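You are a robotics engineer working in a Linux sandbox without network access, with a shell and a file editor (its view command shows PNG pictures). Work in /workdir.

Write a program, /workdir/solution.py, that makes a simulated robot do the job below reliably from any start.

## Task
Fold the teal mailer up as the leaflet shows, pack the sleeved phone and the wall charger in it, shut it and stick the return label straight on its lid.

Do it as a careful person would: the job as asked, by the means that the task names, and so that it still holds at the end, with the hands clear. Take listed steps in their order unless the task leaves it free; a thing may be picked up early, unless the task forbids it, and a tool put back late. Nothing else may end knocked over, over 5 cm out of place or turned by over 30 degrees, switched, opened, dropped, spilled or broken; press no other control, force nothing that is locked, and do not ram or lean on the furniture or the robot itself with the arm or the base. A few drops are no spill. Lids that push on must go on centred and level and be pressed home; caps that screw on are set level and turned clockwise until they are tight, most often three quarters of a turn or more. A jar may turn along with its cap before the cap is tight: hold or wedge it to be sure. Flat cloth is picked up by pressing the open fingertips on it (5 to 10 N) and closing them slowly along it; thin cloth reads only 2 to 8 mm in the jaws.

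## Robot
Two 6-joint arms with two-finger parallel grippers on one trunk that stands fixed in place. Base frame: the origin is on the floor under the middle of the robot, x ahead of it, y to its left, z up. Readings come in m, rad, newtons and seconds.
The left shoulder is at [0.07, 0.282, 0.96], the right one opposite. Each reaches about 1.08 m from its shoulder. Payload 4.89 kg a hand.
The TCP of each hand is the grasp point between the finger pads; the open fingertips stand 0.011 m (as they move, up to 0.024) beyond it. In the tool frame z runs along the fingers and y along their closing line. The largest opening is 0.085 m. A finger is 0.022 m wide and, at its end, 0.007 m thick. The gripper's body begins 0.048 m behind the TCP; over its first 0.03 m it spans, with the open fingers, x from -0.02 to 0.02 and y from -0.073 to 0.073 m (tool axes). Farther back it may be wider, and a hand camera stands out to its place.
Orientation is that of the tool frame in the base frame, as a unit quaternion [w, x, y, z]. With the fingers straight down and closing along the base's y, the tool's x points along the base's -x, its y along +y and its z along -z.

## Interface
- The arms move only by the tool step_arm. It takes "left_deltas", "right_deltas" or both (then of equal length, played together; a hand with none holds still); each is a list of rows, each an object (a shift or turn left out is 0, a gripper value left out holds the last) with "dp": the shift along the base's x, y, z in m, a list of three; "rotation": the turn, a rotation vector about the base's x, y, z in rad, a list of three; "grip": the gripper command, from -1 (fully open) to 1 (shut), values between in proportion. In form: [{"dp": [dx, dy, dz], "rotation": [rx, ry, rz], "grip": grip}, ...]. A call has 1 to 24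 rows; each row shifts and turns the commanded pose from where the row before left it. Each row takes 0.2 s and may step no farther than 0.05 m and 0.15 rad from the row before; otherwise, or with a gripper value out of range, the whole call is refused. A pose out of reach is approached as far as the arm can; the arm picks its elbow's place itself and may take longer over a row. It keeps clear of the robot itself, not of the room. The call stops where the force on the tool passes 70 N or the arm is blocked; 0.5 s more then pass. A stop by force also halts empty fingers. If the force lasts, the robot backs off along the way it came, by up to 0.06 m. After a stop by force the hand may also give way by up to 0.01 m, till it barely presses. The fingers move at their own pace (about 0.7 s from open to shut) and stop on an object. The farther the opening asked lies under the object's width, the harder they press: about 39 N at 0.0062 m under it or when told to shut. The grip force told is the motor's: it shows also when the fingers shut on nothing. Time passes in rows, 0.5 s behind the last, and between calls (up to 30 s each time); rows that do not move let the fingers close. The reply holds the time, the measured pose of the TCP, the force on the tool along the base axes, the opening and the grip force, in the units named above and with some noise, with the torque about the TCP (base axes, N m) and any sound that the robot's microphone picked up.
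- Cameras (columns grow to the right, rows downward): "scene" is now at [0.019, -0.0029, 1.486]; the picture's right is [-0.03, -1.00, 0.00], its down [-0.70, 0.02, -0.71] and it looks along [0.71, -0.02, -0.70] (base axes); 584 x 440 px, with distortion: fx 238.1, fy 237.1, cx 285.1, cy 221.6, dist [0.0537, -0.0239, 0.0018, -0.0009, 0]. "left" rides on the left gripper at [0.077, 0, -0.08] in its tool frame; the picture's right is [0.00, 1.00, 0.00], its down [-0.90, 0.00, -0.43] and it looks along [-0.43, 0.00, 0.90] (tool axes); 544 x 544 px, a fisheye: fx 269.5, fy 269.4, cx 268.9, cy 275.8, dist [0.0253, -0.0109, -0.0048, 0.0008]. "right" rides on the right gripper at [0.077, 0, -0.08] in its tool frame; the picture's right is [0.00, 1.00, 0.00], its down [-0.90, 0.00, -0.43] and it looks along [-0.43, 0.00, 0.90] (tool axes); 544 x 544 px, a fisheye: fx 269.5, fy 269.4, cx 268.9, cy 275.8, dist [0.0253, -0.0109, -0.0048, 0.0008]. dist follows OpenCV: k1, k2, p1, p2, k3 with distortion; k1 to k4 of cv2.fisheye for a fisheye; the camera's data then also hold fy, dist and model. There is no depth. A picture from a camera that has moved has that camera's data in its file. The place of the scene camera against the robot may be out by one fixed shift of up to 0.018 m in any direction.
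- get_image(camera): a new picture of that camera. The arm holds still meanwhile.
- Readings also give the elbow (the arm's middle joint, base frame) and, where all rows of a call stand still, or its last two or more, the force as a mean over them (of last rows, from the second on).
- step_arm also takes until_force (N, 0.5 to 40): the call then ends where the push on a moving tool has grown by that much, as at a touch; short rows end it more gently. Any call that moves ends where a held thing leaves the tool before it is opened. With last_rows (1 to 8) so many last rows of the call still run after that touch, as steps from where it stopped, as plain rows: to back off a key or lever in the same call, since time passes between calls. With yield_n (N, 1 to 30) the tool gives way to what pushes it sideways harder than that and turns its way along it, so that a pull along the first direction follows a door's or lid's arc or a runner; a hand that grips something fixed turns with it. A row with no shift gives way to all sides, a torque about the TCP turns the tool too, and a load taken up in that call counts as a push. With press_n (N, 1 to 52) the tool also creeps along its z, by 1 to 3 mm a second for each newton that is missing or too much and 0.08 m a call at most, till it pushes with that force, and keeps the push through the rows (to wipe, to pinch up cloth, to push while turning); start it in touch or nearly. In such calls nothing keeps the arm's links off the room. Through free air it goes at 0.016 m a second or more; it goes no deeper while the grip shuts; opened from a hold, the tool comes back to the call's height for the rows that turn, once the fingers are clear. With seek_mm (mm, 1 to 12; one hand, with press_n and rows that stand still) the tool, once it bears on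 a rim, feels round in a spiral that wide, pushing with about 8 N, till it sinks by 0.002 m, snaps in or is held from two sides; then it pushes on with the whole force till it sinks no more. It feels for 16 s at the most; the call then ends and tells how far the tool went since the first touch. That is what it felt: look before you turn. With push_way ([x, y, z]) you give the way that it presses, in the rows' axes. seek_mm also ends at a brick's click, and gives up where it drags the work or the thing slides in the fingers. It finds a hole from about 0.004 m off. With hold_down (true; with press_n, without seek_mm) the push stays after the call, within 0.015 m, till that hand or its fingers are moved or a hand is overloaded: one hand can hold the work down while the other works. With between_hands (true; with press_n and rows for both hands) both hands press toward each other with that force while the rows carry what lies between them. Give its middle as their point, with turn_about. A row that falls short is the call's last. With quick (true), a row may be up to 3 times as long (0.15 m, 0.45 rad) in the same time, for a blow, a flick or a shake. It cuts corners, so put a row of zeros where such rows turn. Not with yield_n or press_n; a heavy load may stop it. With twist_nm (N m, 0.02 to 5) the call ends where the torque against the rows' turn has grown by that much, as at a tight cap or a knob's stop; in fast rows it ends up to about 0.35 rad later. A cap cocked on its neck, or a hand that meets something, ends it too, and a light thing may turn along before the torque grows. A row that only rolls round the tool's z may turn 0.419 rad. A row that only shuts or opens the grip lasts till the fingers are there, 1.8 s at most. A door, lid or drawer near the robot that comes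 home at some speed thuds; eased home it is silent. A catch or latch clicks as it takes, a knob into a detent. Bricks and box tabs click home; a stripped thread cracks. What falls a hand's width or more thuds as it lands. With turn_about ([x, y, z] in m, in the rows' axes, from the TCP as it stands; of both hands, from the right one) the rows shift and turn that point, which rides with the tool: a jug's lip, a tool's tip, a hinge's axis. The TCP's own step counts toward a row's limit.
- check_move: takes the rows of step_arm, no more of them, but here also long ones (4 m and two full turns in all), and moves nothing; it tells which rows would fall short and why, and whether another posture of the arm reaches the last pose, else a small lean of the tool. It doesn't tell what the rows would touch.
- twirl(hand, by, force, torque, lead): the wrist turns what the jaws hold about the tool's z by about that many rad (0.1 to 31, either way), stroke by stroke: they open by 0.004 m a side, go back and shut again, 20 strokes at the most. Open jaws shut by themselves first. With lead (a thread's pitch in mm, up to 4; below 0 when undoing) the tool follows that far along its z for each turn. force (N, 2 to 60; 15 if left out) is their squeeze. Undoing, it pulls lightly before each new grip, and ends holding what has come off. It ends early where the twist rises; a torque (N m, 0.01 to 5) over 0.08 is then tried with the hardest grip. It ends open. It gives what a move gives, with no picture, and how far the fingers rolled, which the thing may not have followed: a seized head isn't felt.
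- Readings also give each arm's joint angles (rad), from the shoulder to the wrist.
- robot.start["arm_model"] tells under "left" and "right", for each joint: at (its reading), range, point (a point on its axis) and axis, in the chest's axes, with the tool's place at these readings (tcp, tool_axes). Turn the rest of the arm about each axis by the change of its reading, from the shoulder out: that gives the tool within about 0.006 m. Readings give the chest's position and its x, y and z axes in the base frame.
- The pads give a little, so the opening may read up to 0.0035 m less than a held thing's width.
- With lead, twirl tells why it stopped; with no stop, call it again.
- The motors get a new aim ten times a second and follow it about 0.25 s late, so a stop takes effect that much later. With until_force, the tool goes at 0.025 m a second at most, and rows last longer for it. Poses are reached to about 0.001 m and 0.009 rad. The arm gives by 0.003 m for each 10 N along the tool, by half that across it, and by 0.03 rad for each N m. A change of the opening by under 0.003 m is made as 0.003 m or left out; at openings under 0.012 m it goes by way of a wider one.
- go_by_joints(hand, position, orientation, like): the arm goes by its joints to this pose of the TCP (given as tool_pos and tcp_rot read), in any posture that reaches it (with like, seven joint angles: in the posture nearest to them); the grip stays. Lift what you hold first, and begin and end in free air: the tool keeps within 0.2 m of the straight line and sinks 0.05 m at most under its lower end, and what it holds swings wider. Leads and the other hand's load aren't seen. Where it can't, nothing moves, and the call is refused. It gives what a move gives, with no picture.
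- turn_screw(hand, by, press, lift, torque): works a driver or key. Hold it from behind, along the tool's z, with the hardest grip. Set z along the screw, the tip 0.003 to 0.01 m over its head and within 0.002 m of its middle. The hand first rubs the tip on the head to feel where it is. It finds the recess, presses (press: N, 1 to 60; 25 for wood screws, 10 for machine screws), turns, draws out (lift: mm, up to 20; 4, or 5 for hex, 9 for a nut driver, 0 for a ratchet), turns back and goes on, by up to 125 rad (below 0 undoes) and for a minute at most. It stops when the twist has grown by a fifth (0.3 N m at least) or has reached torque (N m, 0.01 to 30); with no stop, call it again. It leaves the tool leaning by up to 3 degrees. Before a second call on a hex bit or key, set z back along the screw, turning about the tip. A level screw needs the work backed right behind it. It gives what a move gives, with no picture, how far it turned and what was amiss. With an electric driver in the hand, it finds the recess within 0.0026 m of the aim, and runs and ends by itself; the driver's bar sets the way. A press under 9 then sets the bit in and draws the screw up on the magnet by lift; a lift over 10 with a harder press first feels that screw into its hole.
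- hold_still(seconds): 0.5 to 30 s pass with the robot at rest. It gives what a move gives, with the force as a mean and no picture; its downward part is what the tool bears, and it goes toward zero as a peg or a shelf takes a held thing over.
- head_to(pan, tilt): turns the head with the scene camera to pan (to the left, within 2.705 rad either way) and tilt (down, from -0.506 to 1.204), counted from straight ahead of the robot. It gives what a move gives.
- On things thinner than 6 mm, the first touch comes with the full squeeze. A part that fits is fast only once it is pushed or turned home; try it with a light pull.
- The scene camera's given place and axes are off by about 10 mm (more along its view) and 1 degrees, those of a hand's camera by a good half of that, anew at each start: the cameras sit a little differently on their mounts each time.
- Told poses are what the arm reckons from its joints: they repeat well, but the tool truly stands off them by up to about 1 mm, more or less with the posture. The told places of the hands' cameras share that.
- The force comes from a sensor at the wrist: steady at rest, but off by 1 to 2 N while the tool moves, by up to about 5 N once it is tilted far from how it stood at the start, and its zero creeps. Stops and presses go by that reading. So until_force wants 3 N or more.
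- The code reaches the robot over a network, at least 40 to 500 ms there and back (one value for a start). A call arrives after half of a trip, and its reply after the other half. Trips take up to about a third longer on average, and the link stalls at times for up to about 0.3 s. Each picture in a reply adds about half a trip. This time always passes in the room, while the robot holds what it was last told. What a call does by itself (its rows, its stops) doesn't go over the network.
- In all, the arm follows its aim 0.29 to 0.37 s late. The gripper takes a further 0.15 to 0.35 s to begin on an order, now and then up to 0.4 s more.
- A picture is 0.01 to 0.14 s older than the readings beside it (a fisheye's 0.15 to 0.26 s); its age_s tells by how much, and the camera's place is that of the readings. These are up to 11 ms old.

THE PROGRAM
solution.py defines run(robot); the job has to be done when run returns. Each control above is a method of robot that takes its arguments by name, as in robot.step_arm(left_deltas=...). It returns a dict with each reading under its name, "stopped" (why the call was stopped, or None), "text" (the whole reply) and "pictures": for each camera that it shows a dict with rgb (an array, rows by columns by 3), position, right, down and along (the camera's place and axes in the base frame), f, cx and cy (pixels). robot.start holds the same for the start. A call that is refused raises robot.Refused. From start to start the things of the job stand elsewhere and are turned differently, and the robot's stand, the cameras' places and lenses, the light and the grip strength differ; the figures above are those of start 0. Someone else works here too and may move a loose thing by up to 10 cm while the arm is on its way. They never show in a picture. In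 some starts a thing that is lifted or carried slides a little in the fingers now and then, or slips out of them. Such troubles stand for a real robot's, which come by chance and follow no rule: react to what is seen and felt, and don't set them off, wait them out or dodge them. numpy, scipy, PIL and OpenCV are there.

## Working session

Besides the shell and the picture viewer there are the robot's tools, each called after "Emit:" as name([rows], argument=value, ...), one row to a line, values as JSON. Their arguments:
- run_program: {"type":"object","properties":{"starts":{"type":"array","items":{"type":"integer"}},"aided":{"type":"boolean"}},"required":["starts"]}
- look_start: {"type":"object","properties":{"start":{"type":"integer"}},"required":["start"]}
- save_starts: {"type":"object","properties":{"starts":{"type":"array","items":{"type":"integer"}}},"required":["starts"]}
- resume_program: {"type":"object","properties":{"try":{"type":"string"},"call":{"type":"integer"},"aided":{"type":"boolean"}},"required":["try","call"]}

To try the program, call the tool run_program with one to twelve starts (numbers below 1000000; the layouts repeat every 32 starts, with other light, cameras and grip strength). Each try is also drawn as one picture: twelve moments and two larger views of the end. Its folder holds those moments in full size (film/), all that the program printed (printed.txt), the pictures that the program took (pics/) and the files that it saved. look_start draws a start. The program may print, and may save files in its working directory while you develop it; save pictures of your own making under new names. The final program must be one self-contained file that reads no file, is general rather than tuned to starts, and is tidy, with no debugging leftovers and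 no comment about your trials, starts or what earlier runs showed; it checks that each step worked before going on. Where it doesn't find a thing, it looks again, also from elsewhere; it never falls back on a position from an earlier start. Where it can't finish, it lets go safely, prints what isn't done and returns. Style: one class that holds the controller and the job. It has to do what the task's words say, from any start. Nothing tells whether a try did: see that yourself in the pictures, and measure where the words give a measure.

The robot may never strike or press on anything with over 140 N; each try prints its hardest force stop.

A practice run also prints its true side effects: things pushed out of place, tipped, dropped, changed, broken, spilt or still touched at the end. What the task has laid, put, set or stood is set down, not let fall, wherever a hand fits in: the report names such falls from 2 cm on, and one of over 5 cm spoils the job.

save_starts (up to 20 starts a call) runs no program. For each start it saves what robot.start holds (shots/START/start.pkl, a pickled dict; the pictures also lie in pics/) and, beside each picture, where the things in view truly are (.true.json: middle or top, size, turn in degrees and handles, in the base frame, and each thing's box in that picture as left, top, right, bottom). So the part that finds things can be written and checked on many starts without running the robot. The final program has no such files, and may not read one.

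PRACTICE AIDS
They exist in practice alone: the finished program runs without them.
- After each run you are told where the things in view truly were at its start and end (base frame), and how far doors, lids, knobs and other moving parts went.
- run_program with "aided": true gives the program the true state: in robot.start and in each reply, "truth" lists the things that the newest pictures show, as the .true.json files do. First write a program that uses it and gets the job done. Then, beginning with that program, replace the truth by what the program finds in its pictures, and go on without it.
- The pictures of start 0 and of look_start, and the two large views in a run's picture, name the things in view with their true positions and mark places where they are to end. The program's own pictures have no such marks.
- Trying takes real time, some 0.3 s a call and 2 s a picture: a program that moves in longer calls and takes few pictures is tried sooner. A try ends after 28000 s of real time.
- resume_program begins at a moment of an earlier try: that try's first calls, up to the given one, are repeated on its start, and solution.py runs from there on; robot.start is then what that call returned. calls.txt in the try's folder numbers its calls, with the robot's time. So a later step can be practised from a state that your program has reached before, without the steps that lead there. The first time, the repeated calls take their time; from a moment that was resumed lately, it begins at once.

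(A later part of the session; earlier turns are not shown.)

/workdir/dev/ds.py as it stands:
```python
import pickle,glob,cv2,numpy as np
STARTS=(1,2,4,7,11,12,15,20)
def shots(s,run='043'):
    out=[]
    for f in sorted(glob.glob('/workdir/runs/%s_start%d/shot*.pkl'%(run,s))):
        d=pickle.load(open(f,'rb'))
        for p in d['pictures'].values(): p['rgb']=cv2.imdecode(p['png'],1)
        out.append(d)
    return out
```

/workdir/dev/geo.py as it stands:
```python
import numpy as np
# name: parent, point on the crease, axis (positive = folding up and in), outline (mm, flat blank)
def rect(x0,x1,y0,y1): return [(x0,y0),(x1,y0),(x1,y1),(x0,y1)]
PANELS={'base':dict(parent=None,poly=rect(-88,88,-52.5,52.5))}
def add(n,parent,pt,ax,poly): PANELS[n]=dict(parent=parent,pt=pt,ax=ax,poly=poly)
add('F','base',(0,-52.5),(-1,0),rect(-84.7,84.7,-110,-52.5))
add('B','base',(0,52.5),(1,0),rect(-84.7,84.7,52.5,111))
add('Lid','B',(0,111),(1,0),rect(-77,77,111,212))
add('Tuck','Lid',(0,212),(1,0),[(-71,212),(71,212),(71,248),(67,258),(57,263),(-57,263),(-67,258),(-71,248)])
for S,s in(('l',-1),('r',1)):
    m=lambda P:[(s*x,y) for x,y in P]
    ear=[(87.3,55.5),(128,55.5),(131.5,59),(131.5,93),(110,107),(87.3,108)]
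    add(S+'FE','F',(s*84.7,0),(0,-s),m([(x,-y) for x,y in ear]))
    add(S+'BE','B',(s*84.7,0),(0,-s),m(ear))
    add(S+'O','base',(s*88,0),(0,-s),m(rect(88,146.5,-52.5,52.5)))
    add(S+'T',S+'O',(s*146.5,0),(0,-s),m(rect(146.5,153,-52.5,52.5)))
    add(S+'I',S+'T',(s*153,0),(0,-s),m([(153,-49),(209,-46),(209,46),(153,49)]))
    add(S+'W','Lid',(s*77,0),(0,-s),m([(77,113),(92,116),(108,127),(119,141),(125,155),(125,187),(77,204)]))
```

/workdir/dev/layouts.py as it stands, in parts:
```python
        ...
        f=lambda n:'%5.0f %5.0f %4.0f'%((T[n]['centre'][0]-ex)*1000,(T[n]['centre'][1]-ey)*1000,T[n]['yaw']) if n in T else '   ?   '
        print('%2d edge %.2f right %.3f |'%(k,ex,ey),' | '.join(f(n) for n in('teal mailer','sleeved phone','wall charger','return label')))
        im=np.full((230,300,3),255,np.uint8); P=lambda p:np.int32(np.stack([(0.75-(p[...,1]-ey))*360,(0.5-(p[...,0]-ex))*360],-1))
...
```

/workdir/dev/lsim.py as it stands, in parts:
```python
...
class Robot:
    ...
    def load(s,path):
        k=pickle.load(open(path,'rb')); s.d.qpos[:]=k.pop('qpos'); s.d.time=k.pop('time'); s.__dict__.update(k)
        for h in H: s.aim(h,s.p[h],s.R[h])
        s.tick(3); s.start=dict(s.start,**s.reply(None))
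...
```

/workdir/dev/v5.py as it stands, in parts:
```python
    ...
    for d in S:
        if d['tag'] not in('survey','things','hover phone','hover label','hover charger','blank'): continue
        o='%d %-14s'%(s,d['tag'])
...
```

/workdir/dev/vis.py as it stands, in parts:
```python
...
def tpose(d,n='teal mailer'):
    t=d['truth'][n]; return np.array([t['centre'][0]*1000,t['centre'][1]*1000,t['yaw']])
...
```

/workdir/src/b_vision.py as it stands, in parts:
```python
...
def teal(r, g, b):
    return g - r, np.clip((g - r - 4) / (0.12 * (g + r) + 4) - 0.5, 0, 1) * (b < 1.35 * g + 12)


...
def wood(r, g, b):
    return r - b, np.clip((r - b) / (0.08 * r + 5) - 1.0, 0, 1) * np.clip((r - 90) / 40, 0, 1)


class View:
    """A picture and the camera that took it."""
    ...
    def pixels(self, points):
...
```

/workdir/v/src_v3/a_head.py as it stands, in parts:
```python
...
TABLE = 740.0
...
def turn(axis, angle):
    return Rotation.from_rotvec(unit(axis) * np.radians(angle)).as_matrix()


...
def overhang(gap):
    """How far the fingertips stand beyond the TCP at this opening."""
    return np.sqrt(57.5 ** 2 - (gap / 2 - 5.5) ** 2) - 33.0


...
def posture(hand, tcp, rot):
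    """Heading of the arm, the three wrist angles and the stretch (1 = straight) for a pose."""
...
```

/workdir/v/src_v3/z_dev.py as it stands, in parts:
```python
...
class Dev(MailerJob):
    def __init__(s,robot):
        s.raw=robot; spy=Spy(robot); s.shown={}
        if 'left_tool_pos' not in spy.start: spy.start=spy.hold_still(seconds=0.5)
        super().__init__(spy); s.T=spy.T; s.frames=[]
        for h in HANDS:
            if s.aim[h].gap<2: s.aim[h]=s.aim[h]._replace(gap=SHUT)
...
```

```bash
cd /workdir; cat > dev/v6.py <<'E'
exec(open('/workdir/dev/vis.py').read())
import pickle,json
for s in range(32):
    st=pickle.load(open(f'/workdir/shots/{s}/start.pkl','rb')); T={}
    for f in glob.glob(f'/workdir/shots/{s}/**/*.true.json',recursive=True):
        j=json.load(open(f)); T.update({x['name']:x for x in (j['things'] if isinstance(j,dict) else j)})
    o='%2d'%s
    for c in('left','right','scene'):
        w=View(c,st['pictures'][c],np.zeros(6)); r,g,b=cv2.split(w.rgb)
        m=(((r+b)/2-g>14)&(b>g)&(r>b-8)&(r>110)&(g>0.5*r)); t=teal(r,g,b)[1]>0.9; wd=wood(r,g,b)[1]>0.9
        p=T['sleeved phone']; uv=w.pixels(np.array(p['centre'])*1000); yy,xx=np.indices(m.shape); m&=np.hypot(xx-uv[0],yy-uv[1])<(45 if c!='scene' else 16)
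        f=lambda k:'%3.0f %3.0f %3.0f'%tuple(np.median(w.rgb[k],0)) if k.sum()>12 else ' '*11
        o+=' | P %s T %s W %s'%(f(m),f(t),f(wd))
    print(o)
E
python3 dev/v6.py
```

```text
 0 | P 217 176 196 T  67 143 152 W 193 162 112 | P 252 202 219 T  79 158 163 W 224 183 124 | P 245 198 216 T  76 156 165 W 210 172 117
 1 | P 253 202 211 T  84 163 163 W 230 184 122 | P 253 215 229 T  87 168 173 W 238 192 131 | P 251 208 217 T  86 163 164 W 228 178 118
 2 | P 206 165 181 T  64 135 142 W 182 149 102 | P 225 181 197 T  65 138 146 W 195 161 109 | P 237 191 203 T  71 148 154 W 199 161 107
 3 | P 224 174 191 T  69 139 146 W 208 167 115 | P 225 184 202 T  76 152 161 W 216 176 123 | P 234 187 203 T  74 150 156 W 205 167 113
 4 | P 224 180 196 T  67 144 150 W 194 161 109 | P 254 220 229 T  87 170 170 W 243 196 132 | P 233 182 188 T  71 141 141 W 190 152  97
 5 | P 207 159 169 T  60 123 126 W 184 147  97 | P 235 189 201 T  70 151 155 W 208 176 117 | P 192 149 159 T  56 115 118 W 164 131  86
 6 | P 187 143 163 T  54 112 123 W 166 132  93 | P 219 160 174 T  65 127 132 W 193 146  99 | P 210 155 168 T  61 119 125 W 178 137  91
 7 | P 254 236 253 T  92 190 207 W 235 200 146 | P 245 207 219 T  83 160 167 W 222 181 128 | P 232 192 207 T  78 150 160 W 205 162 115
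 8 | P 255 233 253 T  90 184 196 W 253 215 155 | P 253 224 244 T  90 185 203 W 250 211 156 | P 247 208 224 T  79 160 173 W 212 174 124
 9 | P 211 167 179 T  63 130 133 W 198 162 109 | P 253 204 212 T  85 162 163 W 245 194 131 | P 226 179 186 T  67 134 135 W 196 158 106
10 | P 248 188 203 T  77 153 157 W 220 170 113 | P 249 198 220 T  75 152 163 W 212 174 121 | P 238 186 202 T  73 149 155 W 201 161 107
11 | P 251 203 226 T  78 165 177 W 223 184 129 | P 254 228 251 T  85 183 197 W 241 209 149 | P 234 183 196 T  74 148 153 W 201 159 107
12 | P 243 191 202 T  81 148 153 W 231 177 123 | P 253 229 243 T  94 180 190 W 252 211 152 | P 251 219 239 T  87 170 188 W 229 192 140
13 | P 253 200 219 T  78 157 165 W 231 186 129 | P 254 225 246 T  84 173 185 W 228 188 132 | P 197 154 165 T  58 119 124 W 165 132  90
14 | P 245 192 206 T  74 150 155 W 220 175 120 | P 243 198 212 T  73 151 159 W 217 178 124 | P 240 187 198 T  70 142 145 W 205 162 106
15 | P 215 175 188 T  66 141 145 W 202 169 115 | P 251 203 221 T  75 153 161 W 233 191 135 | P 205 162 170 T  61 126 129 W 174 143  95
16 | P 204 169 185 T 100 208 231 W 254 232 168 | P 213 179 187 T  89 190 200 W 251 226 159 | P 252 230 248 T  80 170 191 W 232 200 148
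17 | P 220 163 172 T  68 133 133 W 196 149  98 | P 253 216 232 T  84 169 174 W 240 198 134 | P 228 174 184 T  67 131 134 W 189 147  96
18 | P 254 234 253 T  88 178 192 W 252 214 152 | P 231 194 212 T  71 148 159 W 208 176 128 | P 229 193 208 T  67 132 149 W 200 166 115
19 | P 244 181 197 T  71 138 146 W 213 164 114 | P 220 171 191 T  65 135 147 W 194 158 113 | P 229 180 198 T  68 137 148 W 190 153 107
20 | P 211 157 171 T  63 124 129 W 184 143  97 | P 252 203 217 T  81 159 164 W 231 184 124 | P 222 173 186 T  66 133 138 W 184 149  99
21 | P 254 210 224 T  85 165 168 W 236 185 125 | P 228 188 199 T  69 141 144 W 191 161 111 | P 253 220 229 T  91 174 174 W 233 183 119
22 | P 207 169 197 T  61 135 152 W 186 160 118 | P 219 181 203 T  65 142 158 W 196 171 128 | P 239 194 213 T  75 154 171 W 206 172 123
23 | P 243 202 228 T  80 166 180 W 215 177 125 | P 229 208 231 T  80 170 188 W 216 191 140 | P 251 212 239 T  84 170 187 W 225 185 133
24 | P 235 197 241 T  69 155 182 W 218 189 148 | P 230 186 218 T  69 148 169 W 201 168 126 | P 213 175 204 T  72 138 163 W 184 157 117
25 | P 223 178 201 T  65 139 149 W 202 166 118 | P 223 181 204 T  68 142 155 W 198 167 122 | P 210 174 195 T  65 128 148 W 177 150 106
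26 | P 253 200 207 T  86 160 159 W 237 182 123 | P 244 206 211 T  86 161 160 W 230 184 125 | P 237 198 209 T  81 157 161 W 209 167 112
27 | P 242 176 181 T  75 141 138 W 214 161 105 | P 226 168 178 T  69 134 135 W 201 156 103 | P 210 158 164 T  63 123 123 W 179 141  89
28 | P 215 163 183 T  65 131 140 W 197 155 108 | P 213 156 170 T  61 120 125 W 183 142  99 | P 225 165 179 T  67 129 134 W 188 145  98
29 | P 254 217 242 T  81 169 183 W 237 200 145 | P 216 178 197 T  67 141 152 W 201 168 121 | P 197 160 176 T  59 125 134 W 173 143 101
30 | P 218 172 190 T  68 142 149 W 196 160 111 | P 236 200 230 T  71 158 173 W 196 174 125 | P 198 164 182 T  59 127 139 W 168 143  99
31 | P 227 179 198 T  70 148 156 W 198 164 113 | P 226 177 198 T  69 142 153 W 200 164 117 | P 200 153 165 T  61 124 129 W 175 138  92
```

```bash
cd /workdir; cat > dev/v7.py <<'E'
exec(open('/workdir/dev/vis.py').read())
S=shots(11); d=[d for d in S if d['tag']=='hover charger'][0]; n=d['now']; b=tpose(S[[x['tag'] for x in S].index('hover charger')-2])
w,x,y,z=n['left_tcp_rot']; R=Rotation.from_quat([x,y,z,w]).as_matrix(); print(b,tpose(d,'wall charger'),n['left_joint angles'] if 'left_joint angles' in n else list(n))
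print('hover',posture('left',np.array(n['left_tool_pos'])*1000,R)[0], '%.3f'%posture('left',np.array(n['left_tool_pos'])*1000,R)[1])
tip=np.array([*b[:2],TABLE])+turn(Z,b[2])@[-189,309,42]; p=posture('left',tip-overhang(85)*R[:,2],R); print(tip,p[0],'%.3f'%p[1],R[:,2])
E
python3 dev/v7.py; grep -h -c "click, click" runs/043_start*/log.txt; grep -h "heard\|>>" runs/043_start*/log.txt | cut -c1-90 | sort | uniq -c | sort -rn | head -20; cat dev/t5.py dev/layouts.py dev/lt.py dev/t4.py; sed -n 95,101p runs/043_start11/log.txt
```

```text
[ 699. -192.  -89.] [1011.    3.  -74.] [0.424, 1.283, 0.0, 0.555, 2.47, 2.032, 0.546]
hover [-24.3 -36.2  26.4  31.3] 0.962
[1004.7    2.4  782. ] [-22.4 -37.   25.3  29.6] 1.000 [ 0.7  0.2 -0.7]
2
2
2
2
2
2
2
2
     16    >> heard: click, click
      8    >> stopped in row 2 (left hand): the force on the tool changed by as much as was asked;
      5    >> stopped in row 13 (right hand): the held thing left the tool; the commanded pose is 
      2    >> stopped in row 13 (left hand): the held thing left the tool; the commanded pose is n
      2    >> stopped in row 1 (left hand): the held thing left the tool; the commanded pose is no
      1    >> left hand out of reach, approached as far as the arm can: row 3 (row 3: joint 3 at i
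      1    >> heard: thud, thud, thud
      1    >> heard: thud
from lt import *
# kinematic check of the picks for all layouts
for k in range(32):
    ns={}; exec(compile(code(),'sol','exec'),ns)
    j=ns['Dev'].__new__(ns['Dev']); j.T=layout(k); j.true_things(); print(k,end=' ')
    import io,contextlib
    for n in('phone','charger'):
        b=io.StringIO()
        with contextlib.redirect_stdout(b): w=j.plan_grip(n)[0]
        print(b.getvalue().strip()[5:],'roll %.0f'%ns['posture']('left',w.tip,w.rot)[0][3],end=' | ')
    l=j.things['label']; ah=ns['turn']([0,0,1],l.yaw)[:,1]; Z=np.array([0,0,1.]); R=ns['tool'](np.cos(.541)*ah-np.sin(.541)*Z,np.cross(Z,ah))
    q,L,kk=ik('left',(l.top-30*ah+2*Z-24*R[:,2])/1000,R); print('label %.2f w1z %.0f roll %.0f'%(L,kk['w1'][2]*1000,np.degrees(q[5])))
import json,glob,numpy as np,pickle
def layout(k):
    T={}
    for f in glob.glob(f'/workdir/shots/{k}/pics/*.true.json'):
        d=json.load(open(f)); t=d['things'] if isinstance(d,dict) else d
        for x in t: T[x['name']]=x
    return T
if __name__=='__main__':
    import cv2
    from geo import PANELS
    ims=[]
    for k in range(32):
        T=layout(k); pad=T.get('orange silicone pad',{}).get('centre')
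        if pad is None: print(k,'no pad',list(T)); pad=[0.707,0.423]
        ex=pad[0]-0.077; ey=pad[1]-0.80
        f=lambda n:'%5.0f %5.0f %4.0f'%((T[n]['centre'][0]-ex)*1000,(T[n]['centre'][1]-ey)*1000,T[n]['yaw']) if n in T else '   ?   '
        print('%2d edge %.2f right %.3f |'%(k,ex,ey),' | '.join(f(n) for n in('teal mailer','sleeved phone','wall charger','return label')))
        im=np.full((230,300,3),255,np.uint8); P=lambda p:np.int32(np.stack([(0.75-(p[...,1]-ey))*360,(0.5-(p[...,0]-ex))*360],-1))
        cv2.rectangle(im,tuple(P(np.array([ex,ey]))),tuple(P(np.array([ex+0.435,ey+0.73]))),(200,220,240),-1)
        def put(n,polys,c):
            if n not in T: return
            a=np.radians(T[n]['yaw']);R=np.array([[np.cos(a),-np.sin(a)],[np.sin(a),np.cos(a)]])
            for q in polys: cv2.fillPoly(im,[P(np.array(q)/1000@R.T+T[n]['centre'][:2])],c)
        rect=lambda a,b:[[(-a,-b),(a,-b),(a,b),(-a,b)]]
        put('teal mailer',[p['poly'] for p in PANELS.values()],(140,140,40)); put('sleeved phone',rect(63,30),(150,100,230)); put('wall charger',rect(32,18),(0,0,0)); put('return label',rect(30,42),(0,0,255))
        cv2.line(im,tuple(P(np.array([ex-0.1,0]))),tuple(P(np.array([ex,0]))),(0,0,0),2)
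        cv2.putText(im,'%d e%.2f'%(k,ex),(2,14),0,0.5,(0,0,0)); ims.append(im)
    ims+=[ims[0]*0]*4
    cv2.imwrite('/workdir/v/a.png',np.vstack([np.hstack(ims[i:i+6]) for i in range(0,36,6)]))
import sys,glob; sys.path.insert(0,'/workdir/dev')
from lsim import *
def code(): return ''.join(open(f).read() for f in sorted(glob.glob('/workdir/src/*.py')))
def make(k=0,y=None,state=None,over=37,**kw):
    ns={}; exec(compile(code(),'sol','exec'),ns)
    box=None
    if y is not None:
        pad=layout(k)['orange silicone pad']['centre']; box=[pad[0]-.077+over/1000,y,-90]
    r=Robot(k,box=box,**kw)
    if state: r.load('/workdir/v/%s.pkl'%state)
    j=ns['Dev'](r); j.true_frame()
    for h in H: j.aim[h]=ns['Way'](r.p[h]*1000+r.R[h][:,2]*ns['overhang'](r.w[h]*1000),r.R[h],r.w[h]*1000)
    return r,j,ns
from lt import *
k=int(sys.argv[1]); r,j,ns=make(k)
j.survey(); j.lay_ready(); j.fold_walls(); r.save('/workdir/v/s1_%d.pkl'%k); j.fold_rest(); r.save('/workdir/v/s2_%d.pkl'%k); j.finish()
357.2 #173 packed:  box(0 0 y0 t0) l(-131 15 251)F(0 -1 2)w0 r(182 -47 251)F(1 1 -1)w0
357.2 #176 box:  box(0 0 y0 t0) l(-131 15 251)F(0 -1 2)w0 r(182 -47 251)F(1 1 -1)w0
359.8 #179 things: rBE=90 box(0 0 y0 t0) l(-276 122 291)F(0 -0 1)w0 r(182 -47 251)F(1 1 -1)w0
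grip charger lean 44 [64.  15.5  1. ]
   >> left hand out of reach, approached as far as the arm can: row 3 (row 3: joint 3 at its end (1 is at the shoulder); short by 0.013 m and 0.0 rad)
363.8 #182 at charger:  box(0 0 y0 t0) l(-189 309 42)F(0 1 1)w85 r(182 -47 251)F(2 1 -2)w0
365.2 #183 gripped:  box(0 0 y0 t0) l(-190 315 35)F(0 1 1)w54 r(182 -47 251)F(2 1 -2)w0
```

```bash
cd /workdir; cat dev/lsim.py
```

```text
"""A local stand-in for the simulated robot: floating compliant grippers, the blank with plastic creases."""
import numpy as np, mujoco, pickle, copy, cv2, sys, os
sys.path.insert(0,'/workdir/dev')
from scipy.spatial.transform import Rotation as Rot
from geo import PANELS
from kin import ik
import cam as camlib
from layouts import layout
H=('left','right'); ZT=0.74; ROOT=0.13
LONG={'F':'front wall','B':'back wall','Lid':'lid','Tuck':'tuck flap'}
for s_,S_ in (('left','l'),('right','r')):
    for a_,b_ in (('front ear','FE'),('back ear','BE'),('outer wall','O'),('wall top','T'),('inner wall','I'),('lid wing','W')): LONG[S_+b_]=s_+' '+a_
CLEN=dict(F=169,B=169,Lid=154,Tuck=142,FE=53,BE=53,O=105,T=105,I=98,W=90)
def fm(a): return ' '.join('%.5f'%x for x in np.ravel(a))
def build(L):
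    meshes=[]
    def mesh(n,V): meshes.append(f'<mesh name="{n}" vertex="{fm(np.array(V)/1000)}"/>'); return n
    def prism(n,poly,z0,z1): return mesh(n,[(x,y,z) for x,y in poly for z in(z0,z1)])
    def panel(n,org):
        p=PANELS[n]; o=np.array(p.get('pt',(0,0)),float); out=''
        poly=np.array(p['poly'],float)
        g=f'<geom name="c_{n}" class="card" type="mesh" mesh="{prism("m"+n,poly-o,-1.5,1.5)}"/>'
        if n=='base' or n[-1] in 'OT' or n in('F','B','Lid'):
            c=(poly.min(0)+poly.max(0))/2-o; h=(poly.max(0)-poly.min(0))/2
            g=f'<geom name="c_{n}" class="card" type="box" pos="{fm([*c/1000,0])}" size="{fm([*h/1000,.0015])}"/>'
        kids=''.join(panel(k,o) for k,q in PANELS.items() if q['parent']==n)
        if n=='base': return f'<body name="base" pos="{fm([*L["box"][:2],ZT+.0015])}" euler="0 0 {L["box"][2]}"><freejoint/>{g}{kids}</body>'
        rng='-10 125' if n[-1] in 'TI' else '-100 162' if n in('F','B') else '-100 178'
        return f'<body name="{n}" pos="{fm([*(o-org)/1000,0])}"><joint name="j{n}" axis="{p["ax"][0]} {p["ax"][1]} 0" stiffness="1" damping="0.002" frictionloss="{0.03*CLEN.get(n,CLEN.get(n[1:]))/169}" solreffriction="0.002 1" solimpfriction="0.999 0.9999 0.001" armature="2e-5" range="{rng}"/>{g}{kids}</body>'
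    def hand(h):
        out=f'<body name="{h}" gravcomp="1"><inertial pos="0 0 0" mass="1" diaginertia="0.004 0.004 0.004"/>'
        for i,a in enumerate(('1 0 0','0 1 0','0 0 1')): out+=f'<joint name="{h}s{i}" type="slide" axis="{a}" stiffness="2200" damping="250"/>'
        out+=f'<joint name="{h}b" type="ball" stiffness="33" damping="3"/><body name="{h}tcp" pos="0 0 {ROOT}" gravcomp="1">'
        out+=f'<geom name="{h}_palm" class="g" type="box" pos="0 0 -.063" size=".019 .025 .015"/><geom name="{h}_body" class="g" type="cylinder" pos="0 0 -.112" size=".0385 .034"/><geom name="{h}_wrist" class="g" type="cylinder" pos="0 0 -.22" size=".042 .075"/>'
        out+=f'<geom name="{h}_cam" class="g" type="box" pos=".079 0 -.086" size=".014 .018 .014" group="1"/><geom name="{h}_bracket" class="g" type="box" pos=".055 0 -.11" size=".025 .012 .012" group="1"/>'
        for k,e in(('a',0),('b',180)):
            J=np.array([0,50.2,-33.5])
            fol=mesh(h+k+'fol',np.array([(s*x,y,z) for s in(1,-1) for x,y,z in((11.1,47,6),(11.1,51,5),(11.5,56.5,-6),(13.5,73.2,-40),(13.5,68,-45),(13.5,46,-37),(12,46,-26))])-J)
            out+=f'''<body euler="0 0 {e}" gravcomp="1"><body pos="0 .0132 -.0775" gravcomp="1"><joint name="{h}{k}1" class="f" range="0 45.6"/><geom name="{h}_link{k}" class="g" type="box" pos="0 .0185 .022" euler="-40.06 0 0" size=".0195 .005 .033"/>
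            <body pos="0 .037 .044" gravcomp="1"><joint name="{h}{k}2" class="f"/><geom name="{h}_pad{k}" class="g" type="box" pos="0 -.00445 .025" size=".0105 .00325 .018" friction="0.9"/><geom name="{h}_fol{k}" class="g" type="mesh" mesh="{fol}"/></body></body>
            <body pos="0 .0306 -.0835" gravcomp="1"><joint name="{h}{k}3" class="f"/><geom name="{h}_outer{k}" class="g" type="capsule" fromto="0 .0315 -.0038 0 .0376 .0435" size=".007"/><geom name="{h}_drv{k}" class="g" type="capsule" fromto="0 0 0 0 .0315 -.0038" size=".008"/></body></body>'''
        return out+'</body></body>'
    eq=''.join(f'<joint joint1="{h}{a}" joint2="{h}a1" polycoef="0 {c} 0 0 0" solref="0.003 1" solimp=".99 .999 .001"/>' for h in H for a,c in(('a2',-1),('a3',1),('b1',1),('b2',-1),('b3',1)))
    ex,ey=L['edge']
    def item(n,size,m,c): return f'<body name="{n}" pos="{fm([*L[n][:2],ZT+size[2]/2])}" euler="0 0 {L[n][2]}"><freejoint/><geom name="{n}" type="box" size="{fm(np.array(size)/2)}" mass="{m}" rgba="{c} 1" contype="8" conaffinity="15"/></body>'
    bodies=panel('base',None)+hand('left').replace('class="g"','class="g" contype="2" conaffinity="13"')+hand('right').replace('class="g"','class="g" contype="4" conaffinity="11"')
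    return f'''<mujoco><option timestep="0.001" integrator="implicitfast" cone="elliptic" impratio="10"><flag multiccd="enable"/></option>
    <default><geom solref="0.004 1" solimp=".95 .99 .001" friction="0.45" contype="1" conaffinity="15"/>
    <default class="card"><geom density="170" rgba=".2 .55 .55 1" friction="0.35"/></default><default class="g"><geom mass="0.02" rgba=".15 .15 .16 1" friction="0.35"/></default>
    <default class="f"><joint axis="1 0 0" armature="0.002" damping="0.05"/></default></default>
    <asset>{"".join(meshes)}</asset><worldbody><geom name="table" type="box" pos="{fm([ex+.3,ey+.8,ZT-.015])}" size=".3 .8 .015" rgba=".85 .68 .4 1"/>
    <geom name="floor" type="box" pos="0 0 -.1" size="4 4 .1" rgba=".45 .45 .52 1"/>
    <geom name="leaflet" type="box" pos="{fm([ex+.4875,ey+.355,.88])}" euler="0 20.5 0" size=".002 .2125 .15" rgba=".95 .95 .95 1"/>
    <geom name="block" type="box" pos="{fm([*L['block'][:2],ZT+.026])}" euler="0 0 {L['block'][2]}" size=".02 .033 .026" rgba=".2 .2 .25 1"/>
    {bodies}{item('phone',(.126,.059,.017),.2,'.8 .5 .6')}{item('charger',(.064,.036,.022),.05,'.95 .95 .95')}</worldbody>
    <equality>{eq}</equality><actuator>{"".join(f'<position name="{h}" joint="{h}a1" kp="120" kv="2" forcerange="-4.4 4.4"/>' for h in H)}</actuator></mujoco>'''
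def q_of_w(w): return np.radians(40.06)-np.arcsin((w/2-0.0055)/0.0575)
def w_of_q(q): return 2*(0.0055+0.0575*np.sin(np.radians(40.06)-q))
def segdist(a,b,c,d):
    t=np.linspace(0,1,12)[:,None]; P=a+(b-a)*t; e=d-c; u=np.clip((P-c)@e/(e@e),0,1)[:,None]; return np.linalg.norm(P-c-u*e,axis=1).min()
LIM=np.array([[-2.97,2.97],[-1.66,1.95],[.035,2.86],[-1.15,4.76],[-2.97,2.97],[-3.05,3.05]])
class Refused(Exception): pass
class Robot:
    Refused=Refused
    def __init__(s,k=0,setf=1.0,box=None,camerr=0,seed=0):
        T=layout(k); pad=T.get('orange silicone pad',{'centre':[0.707,0.423]})['centre']
        g=lambda n:[*T[n]['centre'][:2],T[n]['yaw']]
        lb=g('return label'); a=np.radians(lb[2]); blk=[lb[0]-np.sin(a)*.0175,lb[1]+np.cos(a)*.0175,lb[2]]
        s.L=dict(edge=(pad[0]-.077,pad[1]-.8),box=box or g('teal mailer'),phone=g('sleeved phone'),charger=g('wall charger'),block=blk,label=lb)
        s.m=m=mujoco.MjModel.from_xml_string(build(s.L)); s.d=mujoco.MjData(m); s.setf=setf
        s.st=pickle.load(open(f'/workdir/shots/{k}/start.pkl','rb'))
        s.names=[n for n in PANELS if n!='base']; s.jid=np.array([m.joint('j'+n).id for n in s.names]); s.qa=m.jnt_qposadr[s.jid]
        s.len=np.array([CLEN.get(n,CLEN.get(n[1:])) for n in s.names])/169; s.tm=np.zeros(len(s.names)); s.c=s.tm+.54; s.t0=s.tm*0
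        s.p={};s.R={};s.w={};s.wa={};s.worst={};s.touch={};s.film=[];s.film_dt=None;s.next_film=0;s.latched={}
        for h in H:
            q=s.st[h+'_tcp_rot']; s.p[h]=np.array(s.st[h+'_tool_pos']); s.R[h]=Rot.from_quat([*q[1:],q[0]]).as_matrix(); s.w[h]=s.wa[h]=.085
            s.aim(h,s.p[h],s.R[h]); a=m.joint(h+'s0').qposadr[0]; s.d.qpos[a:a+7]=m.qpos_spring[a:a+7]
        rng=np.random.default_rng(seed); s.cerr={h:(rng.normal(size=3)*.003*camerr,rng.normal(size=3)*.005*camerr) for h in H+('scene',)}
        s.pictures=False; s.tick(5); s.start=s.reply(None); s.start['arm_model']=s.st['arm_model']; s.start['pictures']=s.st['pictures']
    def aim(s,h,p,R):
        a=s.m.joint(h+'s0').qposadr[0]; q=Rot.from_matrix(R).as_quat(); s.m.qpos_spring[a:a+7]=[*(p-R[:,2]*ROOT),q[3],*q[:3]]
    def tick(s,n=1):
        m,d=s.m,s.d
        for i in range(n):
            th=np.degrees(d.qpos[s.qa]); rev=np.sign(th)!=np.sign(s.t0+1e-9)
            s.tm=np.maximum(s.tm,np.abs(th)); on=np.abs(th)>s.tm-8; s.c+=on*(.62-s.c)*.02/2.5
            full=np.maximum(s.c*s.setf*(np.abs(th)-10)-12,0)*np.sign(th); sb=np.maximum(s.tm-np.maximum(s.c*s.setf*(s.tm-10)-12,0),10)
            s.t0=np.where((np.abs(full)>np.abs(s.t0))&(np.abs(th)>=s.tm-8),full,s.t0); s.t0=np.clip(s.t0,th-sb,th+sb)
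            m.jnt_stiffness[s.jid]=s.len*np.interp(s.tm,[10,45,130],[.14,.19,.17])/np.radians(sb); m.qpos_spring[s.qa]=np.radians(s.t0)
            for S in 'lr':
                i3=[s.names.index(S+x) for x in 'OTI']
                if abs(th[i3[0]]-90)<4 and th[i3[1]]+th[i3[2]]>176 and S not in s.latched: s.latched[S]=d.time; s.sound=True
                if S in s.latched: m.jnt_stiffness[s.jid[i3]]=8; m.qpos_spring[s.qa[i3]]=np.pi/2
            for j,h in enumerate(H):
                s.wa[h]+=np.clip(s.w[h]-s.wa[h],-.0024,.0024); d.ctrl[j]=q_of_w(s.wa[h])+(.05 if s.wa[h]<1e-4 else 0)
            mujoco.mj_step(m,d,nstep=20)
            for c in range(d.ncon):
                a,b=sorted((m.geom(d.contact.geom1[c]).name,m.geom(d.contact.geom2[c]).name),key=lambda x:not x.startswith(H)) if int(d.time*50)%3==0 else ('','')
                if a.startswith(H):
                    f=np.zeros(6); mujoco.mj_contactForce(m,d,c,f); k=(a.rstrip('ab') if 'cam' not in a else a,b.rstrip('ab') if b.startswith(H) else b); s.touch[k]=max(s.touch.get(k,0),f[0])
            if s.film_dt and d.time>=s.next_film: s.film.append((d.time,d.qpos.copy())); s.next_film=d.time+s.film_dt
    def pose(s,h): b=s.d.body(h+'tcp'); return b.xpos.copy(),b.xmat.reshape(3,3).copy()
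    def force(s,h):
        j=s.m.joint(h+'s0'); a=j.qposadr[0]; v=j.dofadr[0]; return s.d.qfrc_constraint[v:v+3].copy()
    def check(s):
        caps={}
        for h in H:
            p,R=s.p[h],s.R[h]; q,L,k=ik(h,p,R); q[3]=(q[3]+1.3)%(2*np.pi)-1.3
            def note(n,v): s.worst[n]=max(s.worst.get(n,-9),v)
            note(h+' stretch',L); note(h+' limit',np.max(np.maximum(LIM[:,0]-q,q-LIM[:,1]))); note(h+' sing',abs(np.cos(q[4])))
            note(h+' trunk',.22-min(k['w1'][0],k['w1b'][0],k['w2'][0]))
            caps[h]=[(k['elbow']+k['l']*.127,k['w1'],.045),(k['w1'],k['w1b']-k['l']*.02,.05),(k['w1b'],k['w2'],.05),(k['w2']-R[:,2]*.02,p-R[:,2]*.1,.043)]
            for a,b,r in caps[h]:
                P=a+(b-a)*np.linspace(0,1,8)[:,None]; note(h+' table',-(np.hypot(np.maximum(s.L['edge'][0]-P[:,0],0),np.maximum(P[:,2]-ZT,0))-r).min())
        note('arms',-min(segdist(a,b,c,d)-r-t for a,b,r in caps['left'] for c,d,t in caps['right']))
    def report(s):
        w=s.worst; bad=[f'{k} {v:.2f}' for k,v in w.items() if v>(.985 if 'stretch' in k else .95 if 'sing' in k else -.08 if 'limit' in k else -.015)]
        out=' '.join(f'{a[0]}.{a.split("_")[1]}-{b[2:] if b[:2]=="c_" else b}:{f:.0f}' for (a,b),f in s.touch.items() if f>.05)+(' !! '+', '.join(bad) if bad else ''); s.worst={}; s.touch={}; return out
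    def angles(s): return dict(zip(s.names,np.degrees(s.d.qpos[s.qa])))
    def truth(s):
        out=[]
        for n,b in(('teal mailer','base'),('sleeved phone','phone'),('wall charger','charger')):
            B=s.d.body(b); R=B.xmat.reshape(3,3); out.append(dict(name=n,centre=list(B.xpos),yaw=np.degrees(np.arctan2(R[1,0],R[0,0])),tilt=np.degrees(np.arccos(min(1,R[2,2])))))
        out.append(dict(name='return label',centre=[*s.L['label'][:2],.7925],yaw=s.L['label'][2]))
        out.append(dict(name='orange silicone pad',centre=[s.L['edge'][0]+.077,s.L['edge'][1]+.8,.753],yaw=-90))
        return dict(things=out+[dict(name='teal mailer '+LONG[n],now=a) for n,a in s.angles().items()])
    def reply(s,stopped):
        r=dict(stopped=stopped,text=stopped or '',clock=s.d.time,truth=s.truth())
        if getattr(s,'sound',0): r['text']+='\nsound: a click'; s.sound=False
        for h in H:
            p,R=s.pose(h); q=Rot.from_matrix(R).as_quat(); r[h+'_tool_pos']=p; r[h+'_tcp_rot']=np.array([q[3],*q[:3]]); r[h+'_contact_force']=s.force(h)
            r[h+'_opening']=max(0,w_of_q(s.d.joint(h+'a1').qpos[0])); r[h+'_finger_force']=abs(s.d.actuator(h).force[0])/.113; r[h+'_moment']=np.zeros(3)
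            j=ik(h,p,R)[0]; r[h+'_joint angles']=np.insert(j,2,0)
        return r
    def step_arm(s,left_deltas=None,right_deltas=None,until_force=None,quick=False):
        rows={h:r for h,r in zip(H,(left_deltas,right_deltas)) if r is not None}; n=len(next(iter(rows.values()))); k=3 if quick else 1
        if not 1<=n<=24 or any(len(r)!=n for r in rows.values()): raise Refused('row count')
        for r in rows.values():
            for x in r:
                if np.linalg.norm(x.get('dp',0))>.05*k+1e-9 or np.linalg.norm(x.get('rotation',0))>.15*k+1e-9 or abs(x.get('grip',0))>1: raise Refused('row too long')
        s.tick(5); f0={h:s.force(h) for h in H}; stopped=None
        for i in range(n):
            st={h:(s.p[h].copy(),s.R[h].copy(),np.array(r[i].get('dp',[0,0,0.])),np.array(r[i].get('rotation',[0,0,0.]))) for h,r in rows.items()}; N=10
            for h,r in rows.items():
                if 'grip' in r[i]:
                    s.w[h]=(1-r[i]['grip'])/2*.085
                    if not st[h][2].any() and not st[h][3].any(): N=max(N,int(abs(s.w[h]-s.wa[h])/.0024)+10)
                if until_force: N=max(N,int(np.linalg.norm(st[h][2])/.025/.02))
            for j in range(1,N+1):
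                for h,(p,R,dp,dr) in st.items():
                    s.p[h]=p+dp*j/N; s.R[h]=Rot.from_rotvec(dr*j/N).as_matrix()@R; s.aim(h,s.p[h],s.R[h])
                s.tick()
                for h,(p,R,dp,dr) in st.items():
                    if np.linalg.norm(s.force(h))>70: stopped='the force on the tool passed 70 N'
                    if until_force and dp.any() and -(s.force(h)-f0[h])@dp/np.linalg.norm(dp)>until_force: stopped='touch: the push has grown'
                if stopped: break
            s.check()
            if stopped: break
        s.tick(25); return s.reply(stopped)
    def hold_still(s,seconds): s.tick(int(seconds/.02)+5); return s.reply(None)
    def render(s,pos,dirs,group=None,maxd=5):
        n=len(dirs); gid=np.zeros(n,np.int32); dist=np.zeros(n); nor=np.zeros(3*n)
        mujoco.mj_multiRay(s.m,s.d,np.array(pos,float),np.ascontiguousarray(dirs).ravel(),group,1,-1,gid,dist,nor,n,maxd)
        nor=nor.reshape(-1,3); sh=.62+.3*nor[:,2]-.14*nor[:,0]+.08*nor[:,1]
        return np.where(gid[:,None]<0,.6,s.m.geom_rgba[gid,:3]*(sh[:,None]+.15))*255,gid,dist
    def get_image(s,camera):
        s.tick(10); c=dict(s.st['pictures'][camera])
        if camera!='scene':
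            p,R=s.pose(camera); c.update(position=p+R@[.077,0,-.08],right=R@[0,1,0.],down=R@[-.9024,0,-.431],along=R@[-.431,0,.9024])
        if s.pictures:
            dp,dr=s.cerr[camera]; A=np.column_stack([c['right'],c['down'],c['along']]); A2=A@Rot.from_rotvec(dr).as_matrix()
            t=dict(c,position=c['position']+A@dp,right=A2[:,0],down=A2[:,1],along=A2[:,2]); h,w=c['rgb'].shape[:2]
            uv=np.stack(np.meshgrid(np.arange(w),np.arange(h)),-1).reshape(-1,2); rgb=s.render(t['position'],camlib.ray(t,uv),np.array([1,0,1,1,1,1],np.uint8))[0]
            c['rgb']=cv2.GaussianBlur(np.clip(rgb,0,255).reshape(h,w,3).astype(np.uint8),(0,0),.7)
        return dict(pictures={camera:c},truth=s.truth(),text='')
    def view(s,az=-60,el=35,dist=.75,size=330,at=None,fov=.36):
        B=s.d.body('base'); at=B.xpos+[0,0,.06] if at is None else at; a,e=np.radians([az,el])
        f=np.array([np.cos(a)*np.cos(e),-np.sin(a)*np.cos(e),-np.sin(e)]); r=np.cross(f,[0,0,1]); r/=np.linalg.norm(r); u=np.cross(f,r)
        g=np.linspace(-fov,fov,size); X,Y=np.meshgrid(g,g*.8); D=f+X[...,None]*r+Y[...,None]*u; D=D[np.linspace(0,size-1,int(size*.8)).astype(int)]; D/=np.linalg.norm(D,axis=-1,keepdims=True)
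        rgb,gid,dist=s.render(at-f*dist,D.reshape(-1,3)); rgb=rgb.reshape(*D.shape); gid=gid.reshape(D.shape[:2])
        dark=s.m.geom_rgba[gid,0]<.16; rgb[dark]*=2.4
        ed=(gid!=np.roll(gid,1,0))|(gid!=np.roll(gid,1,1)); rgb[ed]*=.45; return np.clip(rgb,0,255).astype(np.uint8)
    def sheet(s,path,frames=None,n=12,cols=4,views=((-35,30),),**kw):
        fr=frames or [s.film[i] for i in np.linspace(0,len(s.film)-1,min(n,len(s.film))).astype(int)]; keep=s.d.qpos.copy(); ims=[]
        for t,q in fr:
            s.d.qpos[:]=q; mujoco.mj_kinematics(s.m,s.d); mujoco.mj_comPos(s.m,s.d)
            for az,el in views:
                im=s.view(az,el,**kw); cv2.putText(im,str(t) if isinstance(t,str) else '%.1f'%t,(3,14),0,.5,(255,0,0),1); ims.append(im)
        s.d.qpos[:]=keep; mujoco.mj_forward(s.m,s.d); ims+=[ims[0]*0]*(-len(ims)%cols)
        cv2.imwrite(path,np.vstack([np.hstack(ims[i:i+cols]) for i in range(0,len(ims),cols)])[...,::-1])
    def save(s,path):
        pickle.dump(dict({k:getattr(s,k) for k in('tm','c','t0','p','R','w','wa','latched')},qpos=s.d.qpos.copy(),time=s.d.time),open(path,'wb'))
    def load(s,path):
        k=pickle.load(open(path,'rb')); s.d.qpos[:]=k.pop('qpos'); s.d.time=k.pop('time'); s.__dict__.update(k)
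        for h in H: s.aim(h,s.p[h],s.R[h])
        s.tick(3); s.start=dict(s.start,**s.reply(None))
if __name__=='__main__':
    import time
    r=Robot(0); t=time.time()
    r.step_arm(right_deltas=[dict(dp=[.015,.015,-.025],grip=1)]*10); print(time.time()-t,r.d.time,r.reply(None)['right_opening'],r.report())
    r.sheet('/workdir/v/a.png',[(0,r.d.qpos.copy())],views=((-35,30),(0,20),(60,40),(0,89)),size=450); print(time.time()-t)
```

```bash
cd /workdir; ls; wc -l src/*.py; cat src/a_head.py
```

```text
dev
pics
runs
shots
solution.py
src
start0
v
   93 src/a_head.py
   74 src/b_card.py
  252 src/b_vision.py
  132 src/c_motion.py
   14 src/c_views.py
   87 src/d_align.py
  342 src/e_fold.py
   64 src/f_pack.py
   49 src/g_label.py
   82 src/z_dev.py
 1189 total
"""Folds the teal mailer, packs the phone and the charger, shuts the lid and labels it.

Lengths are in mm and angles in degrees.  The mailer's frame lies on the table under the
middle of its base: x to the right as seen from its front wall, y toward the lid, z up.
"""
import re
from collections import namedtuple

import cv2
import numpy as np
from scipy.optimize import least_squares
from scipy.spatial.transform import Rotation

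HANDS = ('left', 'right')
SIDE = {'left': -1, 'right': 1}
OTHER = {'left': 'right', 'right': 'left'}
X, Y, Z = np.eye(3)
TABLE = 740.0
CARD = 3.0
SHUT = 1.5          # opening at which the two fingers work as one without squeezing

# A waypoint of the fingertips; a field left at None stays as it was.
Way = namedtuple('Way', 'tip rot gap speed wait', defaults=(None, None, None, None, 0.0))


class Failed(Exception):
    """A step did not work and cannot be made good."""


def cos(a):
    return np.cos(np.radians(a))


def sin(a):
    return np.sin(np.radians(a))


def wrap(a):
    return (a + 180.0) % 360.0 - 180.0


def unit(v):
    v = np.asarray(v, float)
    return v / np.linalg.norm(v)


def turn(axis, angle):
    return Rotation.from_rotvec(unit(axis) * np.radians(angle)).as_matrix()


def angle_between(a, b):
    return np.degrees(Rotation.from_matrix(a @ b.T).magnitude())


def tool(along, camera):
    """Tool axes with the fingers pointing `along` and the camera on the side `camera`."""
    z = unit(along)
    x = unit(np.asarray(camera, float) - z * np.dot(camera, z))
    return np.column_stack([x, np.cross(z, x), z])


def span(a, b, step):
    """Values from just after a to b, at most `step` apart."""
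    return np.linspace(a, b, int(np.ceil(abs(b - a) / step - 1e-9)) + 1)[1:]


def overhang(gap):
    """How far the fingertips stand beyond the TCP at this opening."""
    return np.sqrt(57.5 ** 2 - (gap / 2 - 5.5) ** 2) - 33.0


def viewing(target, along, camera, distance):
    """The waypoint from which a hand's camera looks along the fingers at a target."""
    rot = tool(along, camera)
    return Way(np.asarray(target, float) + rot @ [-77.0, 0.0, 104.0 - distance], rot, SHUT)


def posture(hand, tcp, rot):
    """Heading of the arm, the three wrist angles and the stretch (1 = straight) for a pose."""
    side = -SIDE[hand]
    wrist = tcp - 242.0 * rot[:, 2] - [60.0, 420.0 * side, 960.0]
    heading = np.arctan2(wrist[1], wrist[0]) + side * np.arcsin(min(1.0, 134.0 / np.hypot(*wrist[:2])))
    local = turn(Z, -np.degrees(heading)) @ rot @ turn(Y, 180)
    pitch, swing, roll = Rotation.from_matrix(local).as_euler('YXZ', degrees=True)
    ahead = wrist @ [np.cos(heading), np.sin(heading), 0.0] - 100.0 * cos(pitch)
    stretch = np.hypot(ahead, wrist[2] + 100.0 * sin(pitch)) / 817.0
    return np.array([np.degrees(heading), pitch, swing, roll]), stretch


def orientation(angles):
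    """The tool axes that go with the angles of `posture`."""
    local = Rotation.from_euler('YXZ', angles[1:], degrees=True).as_matrix()
    return turn(Z, angles[0]) @ local @ turn(Y, 180)
```

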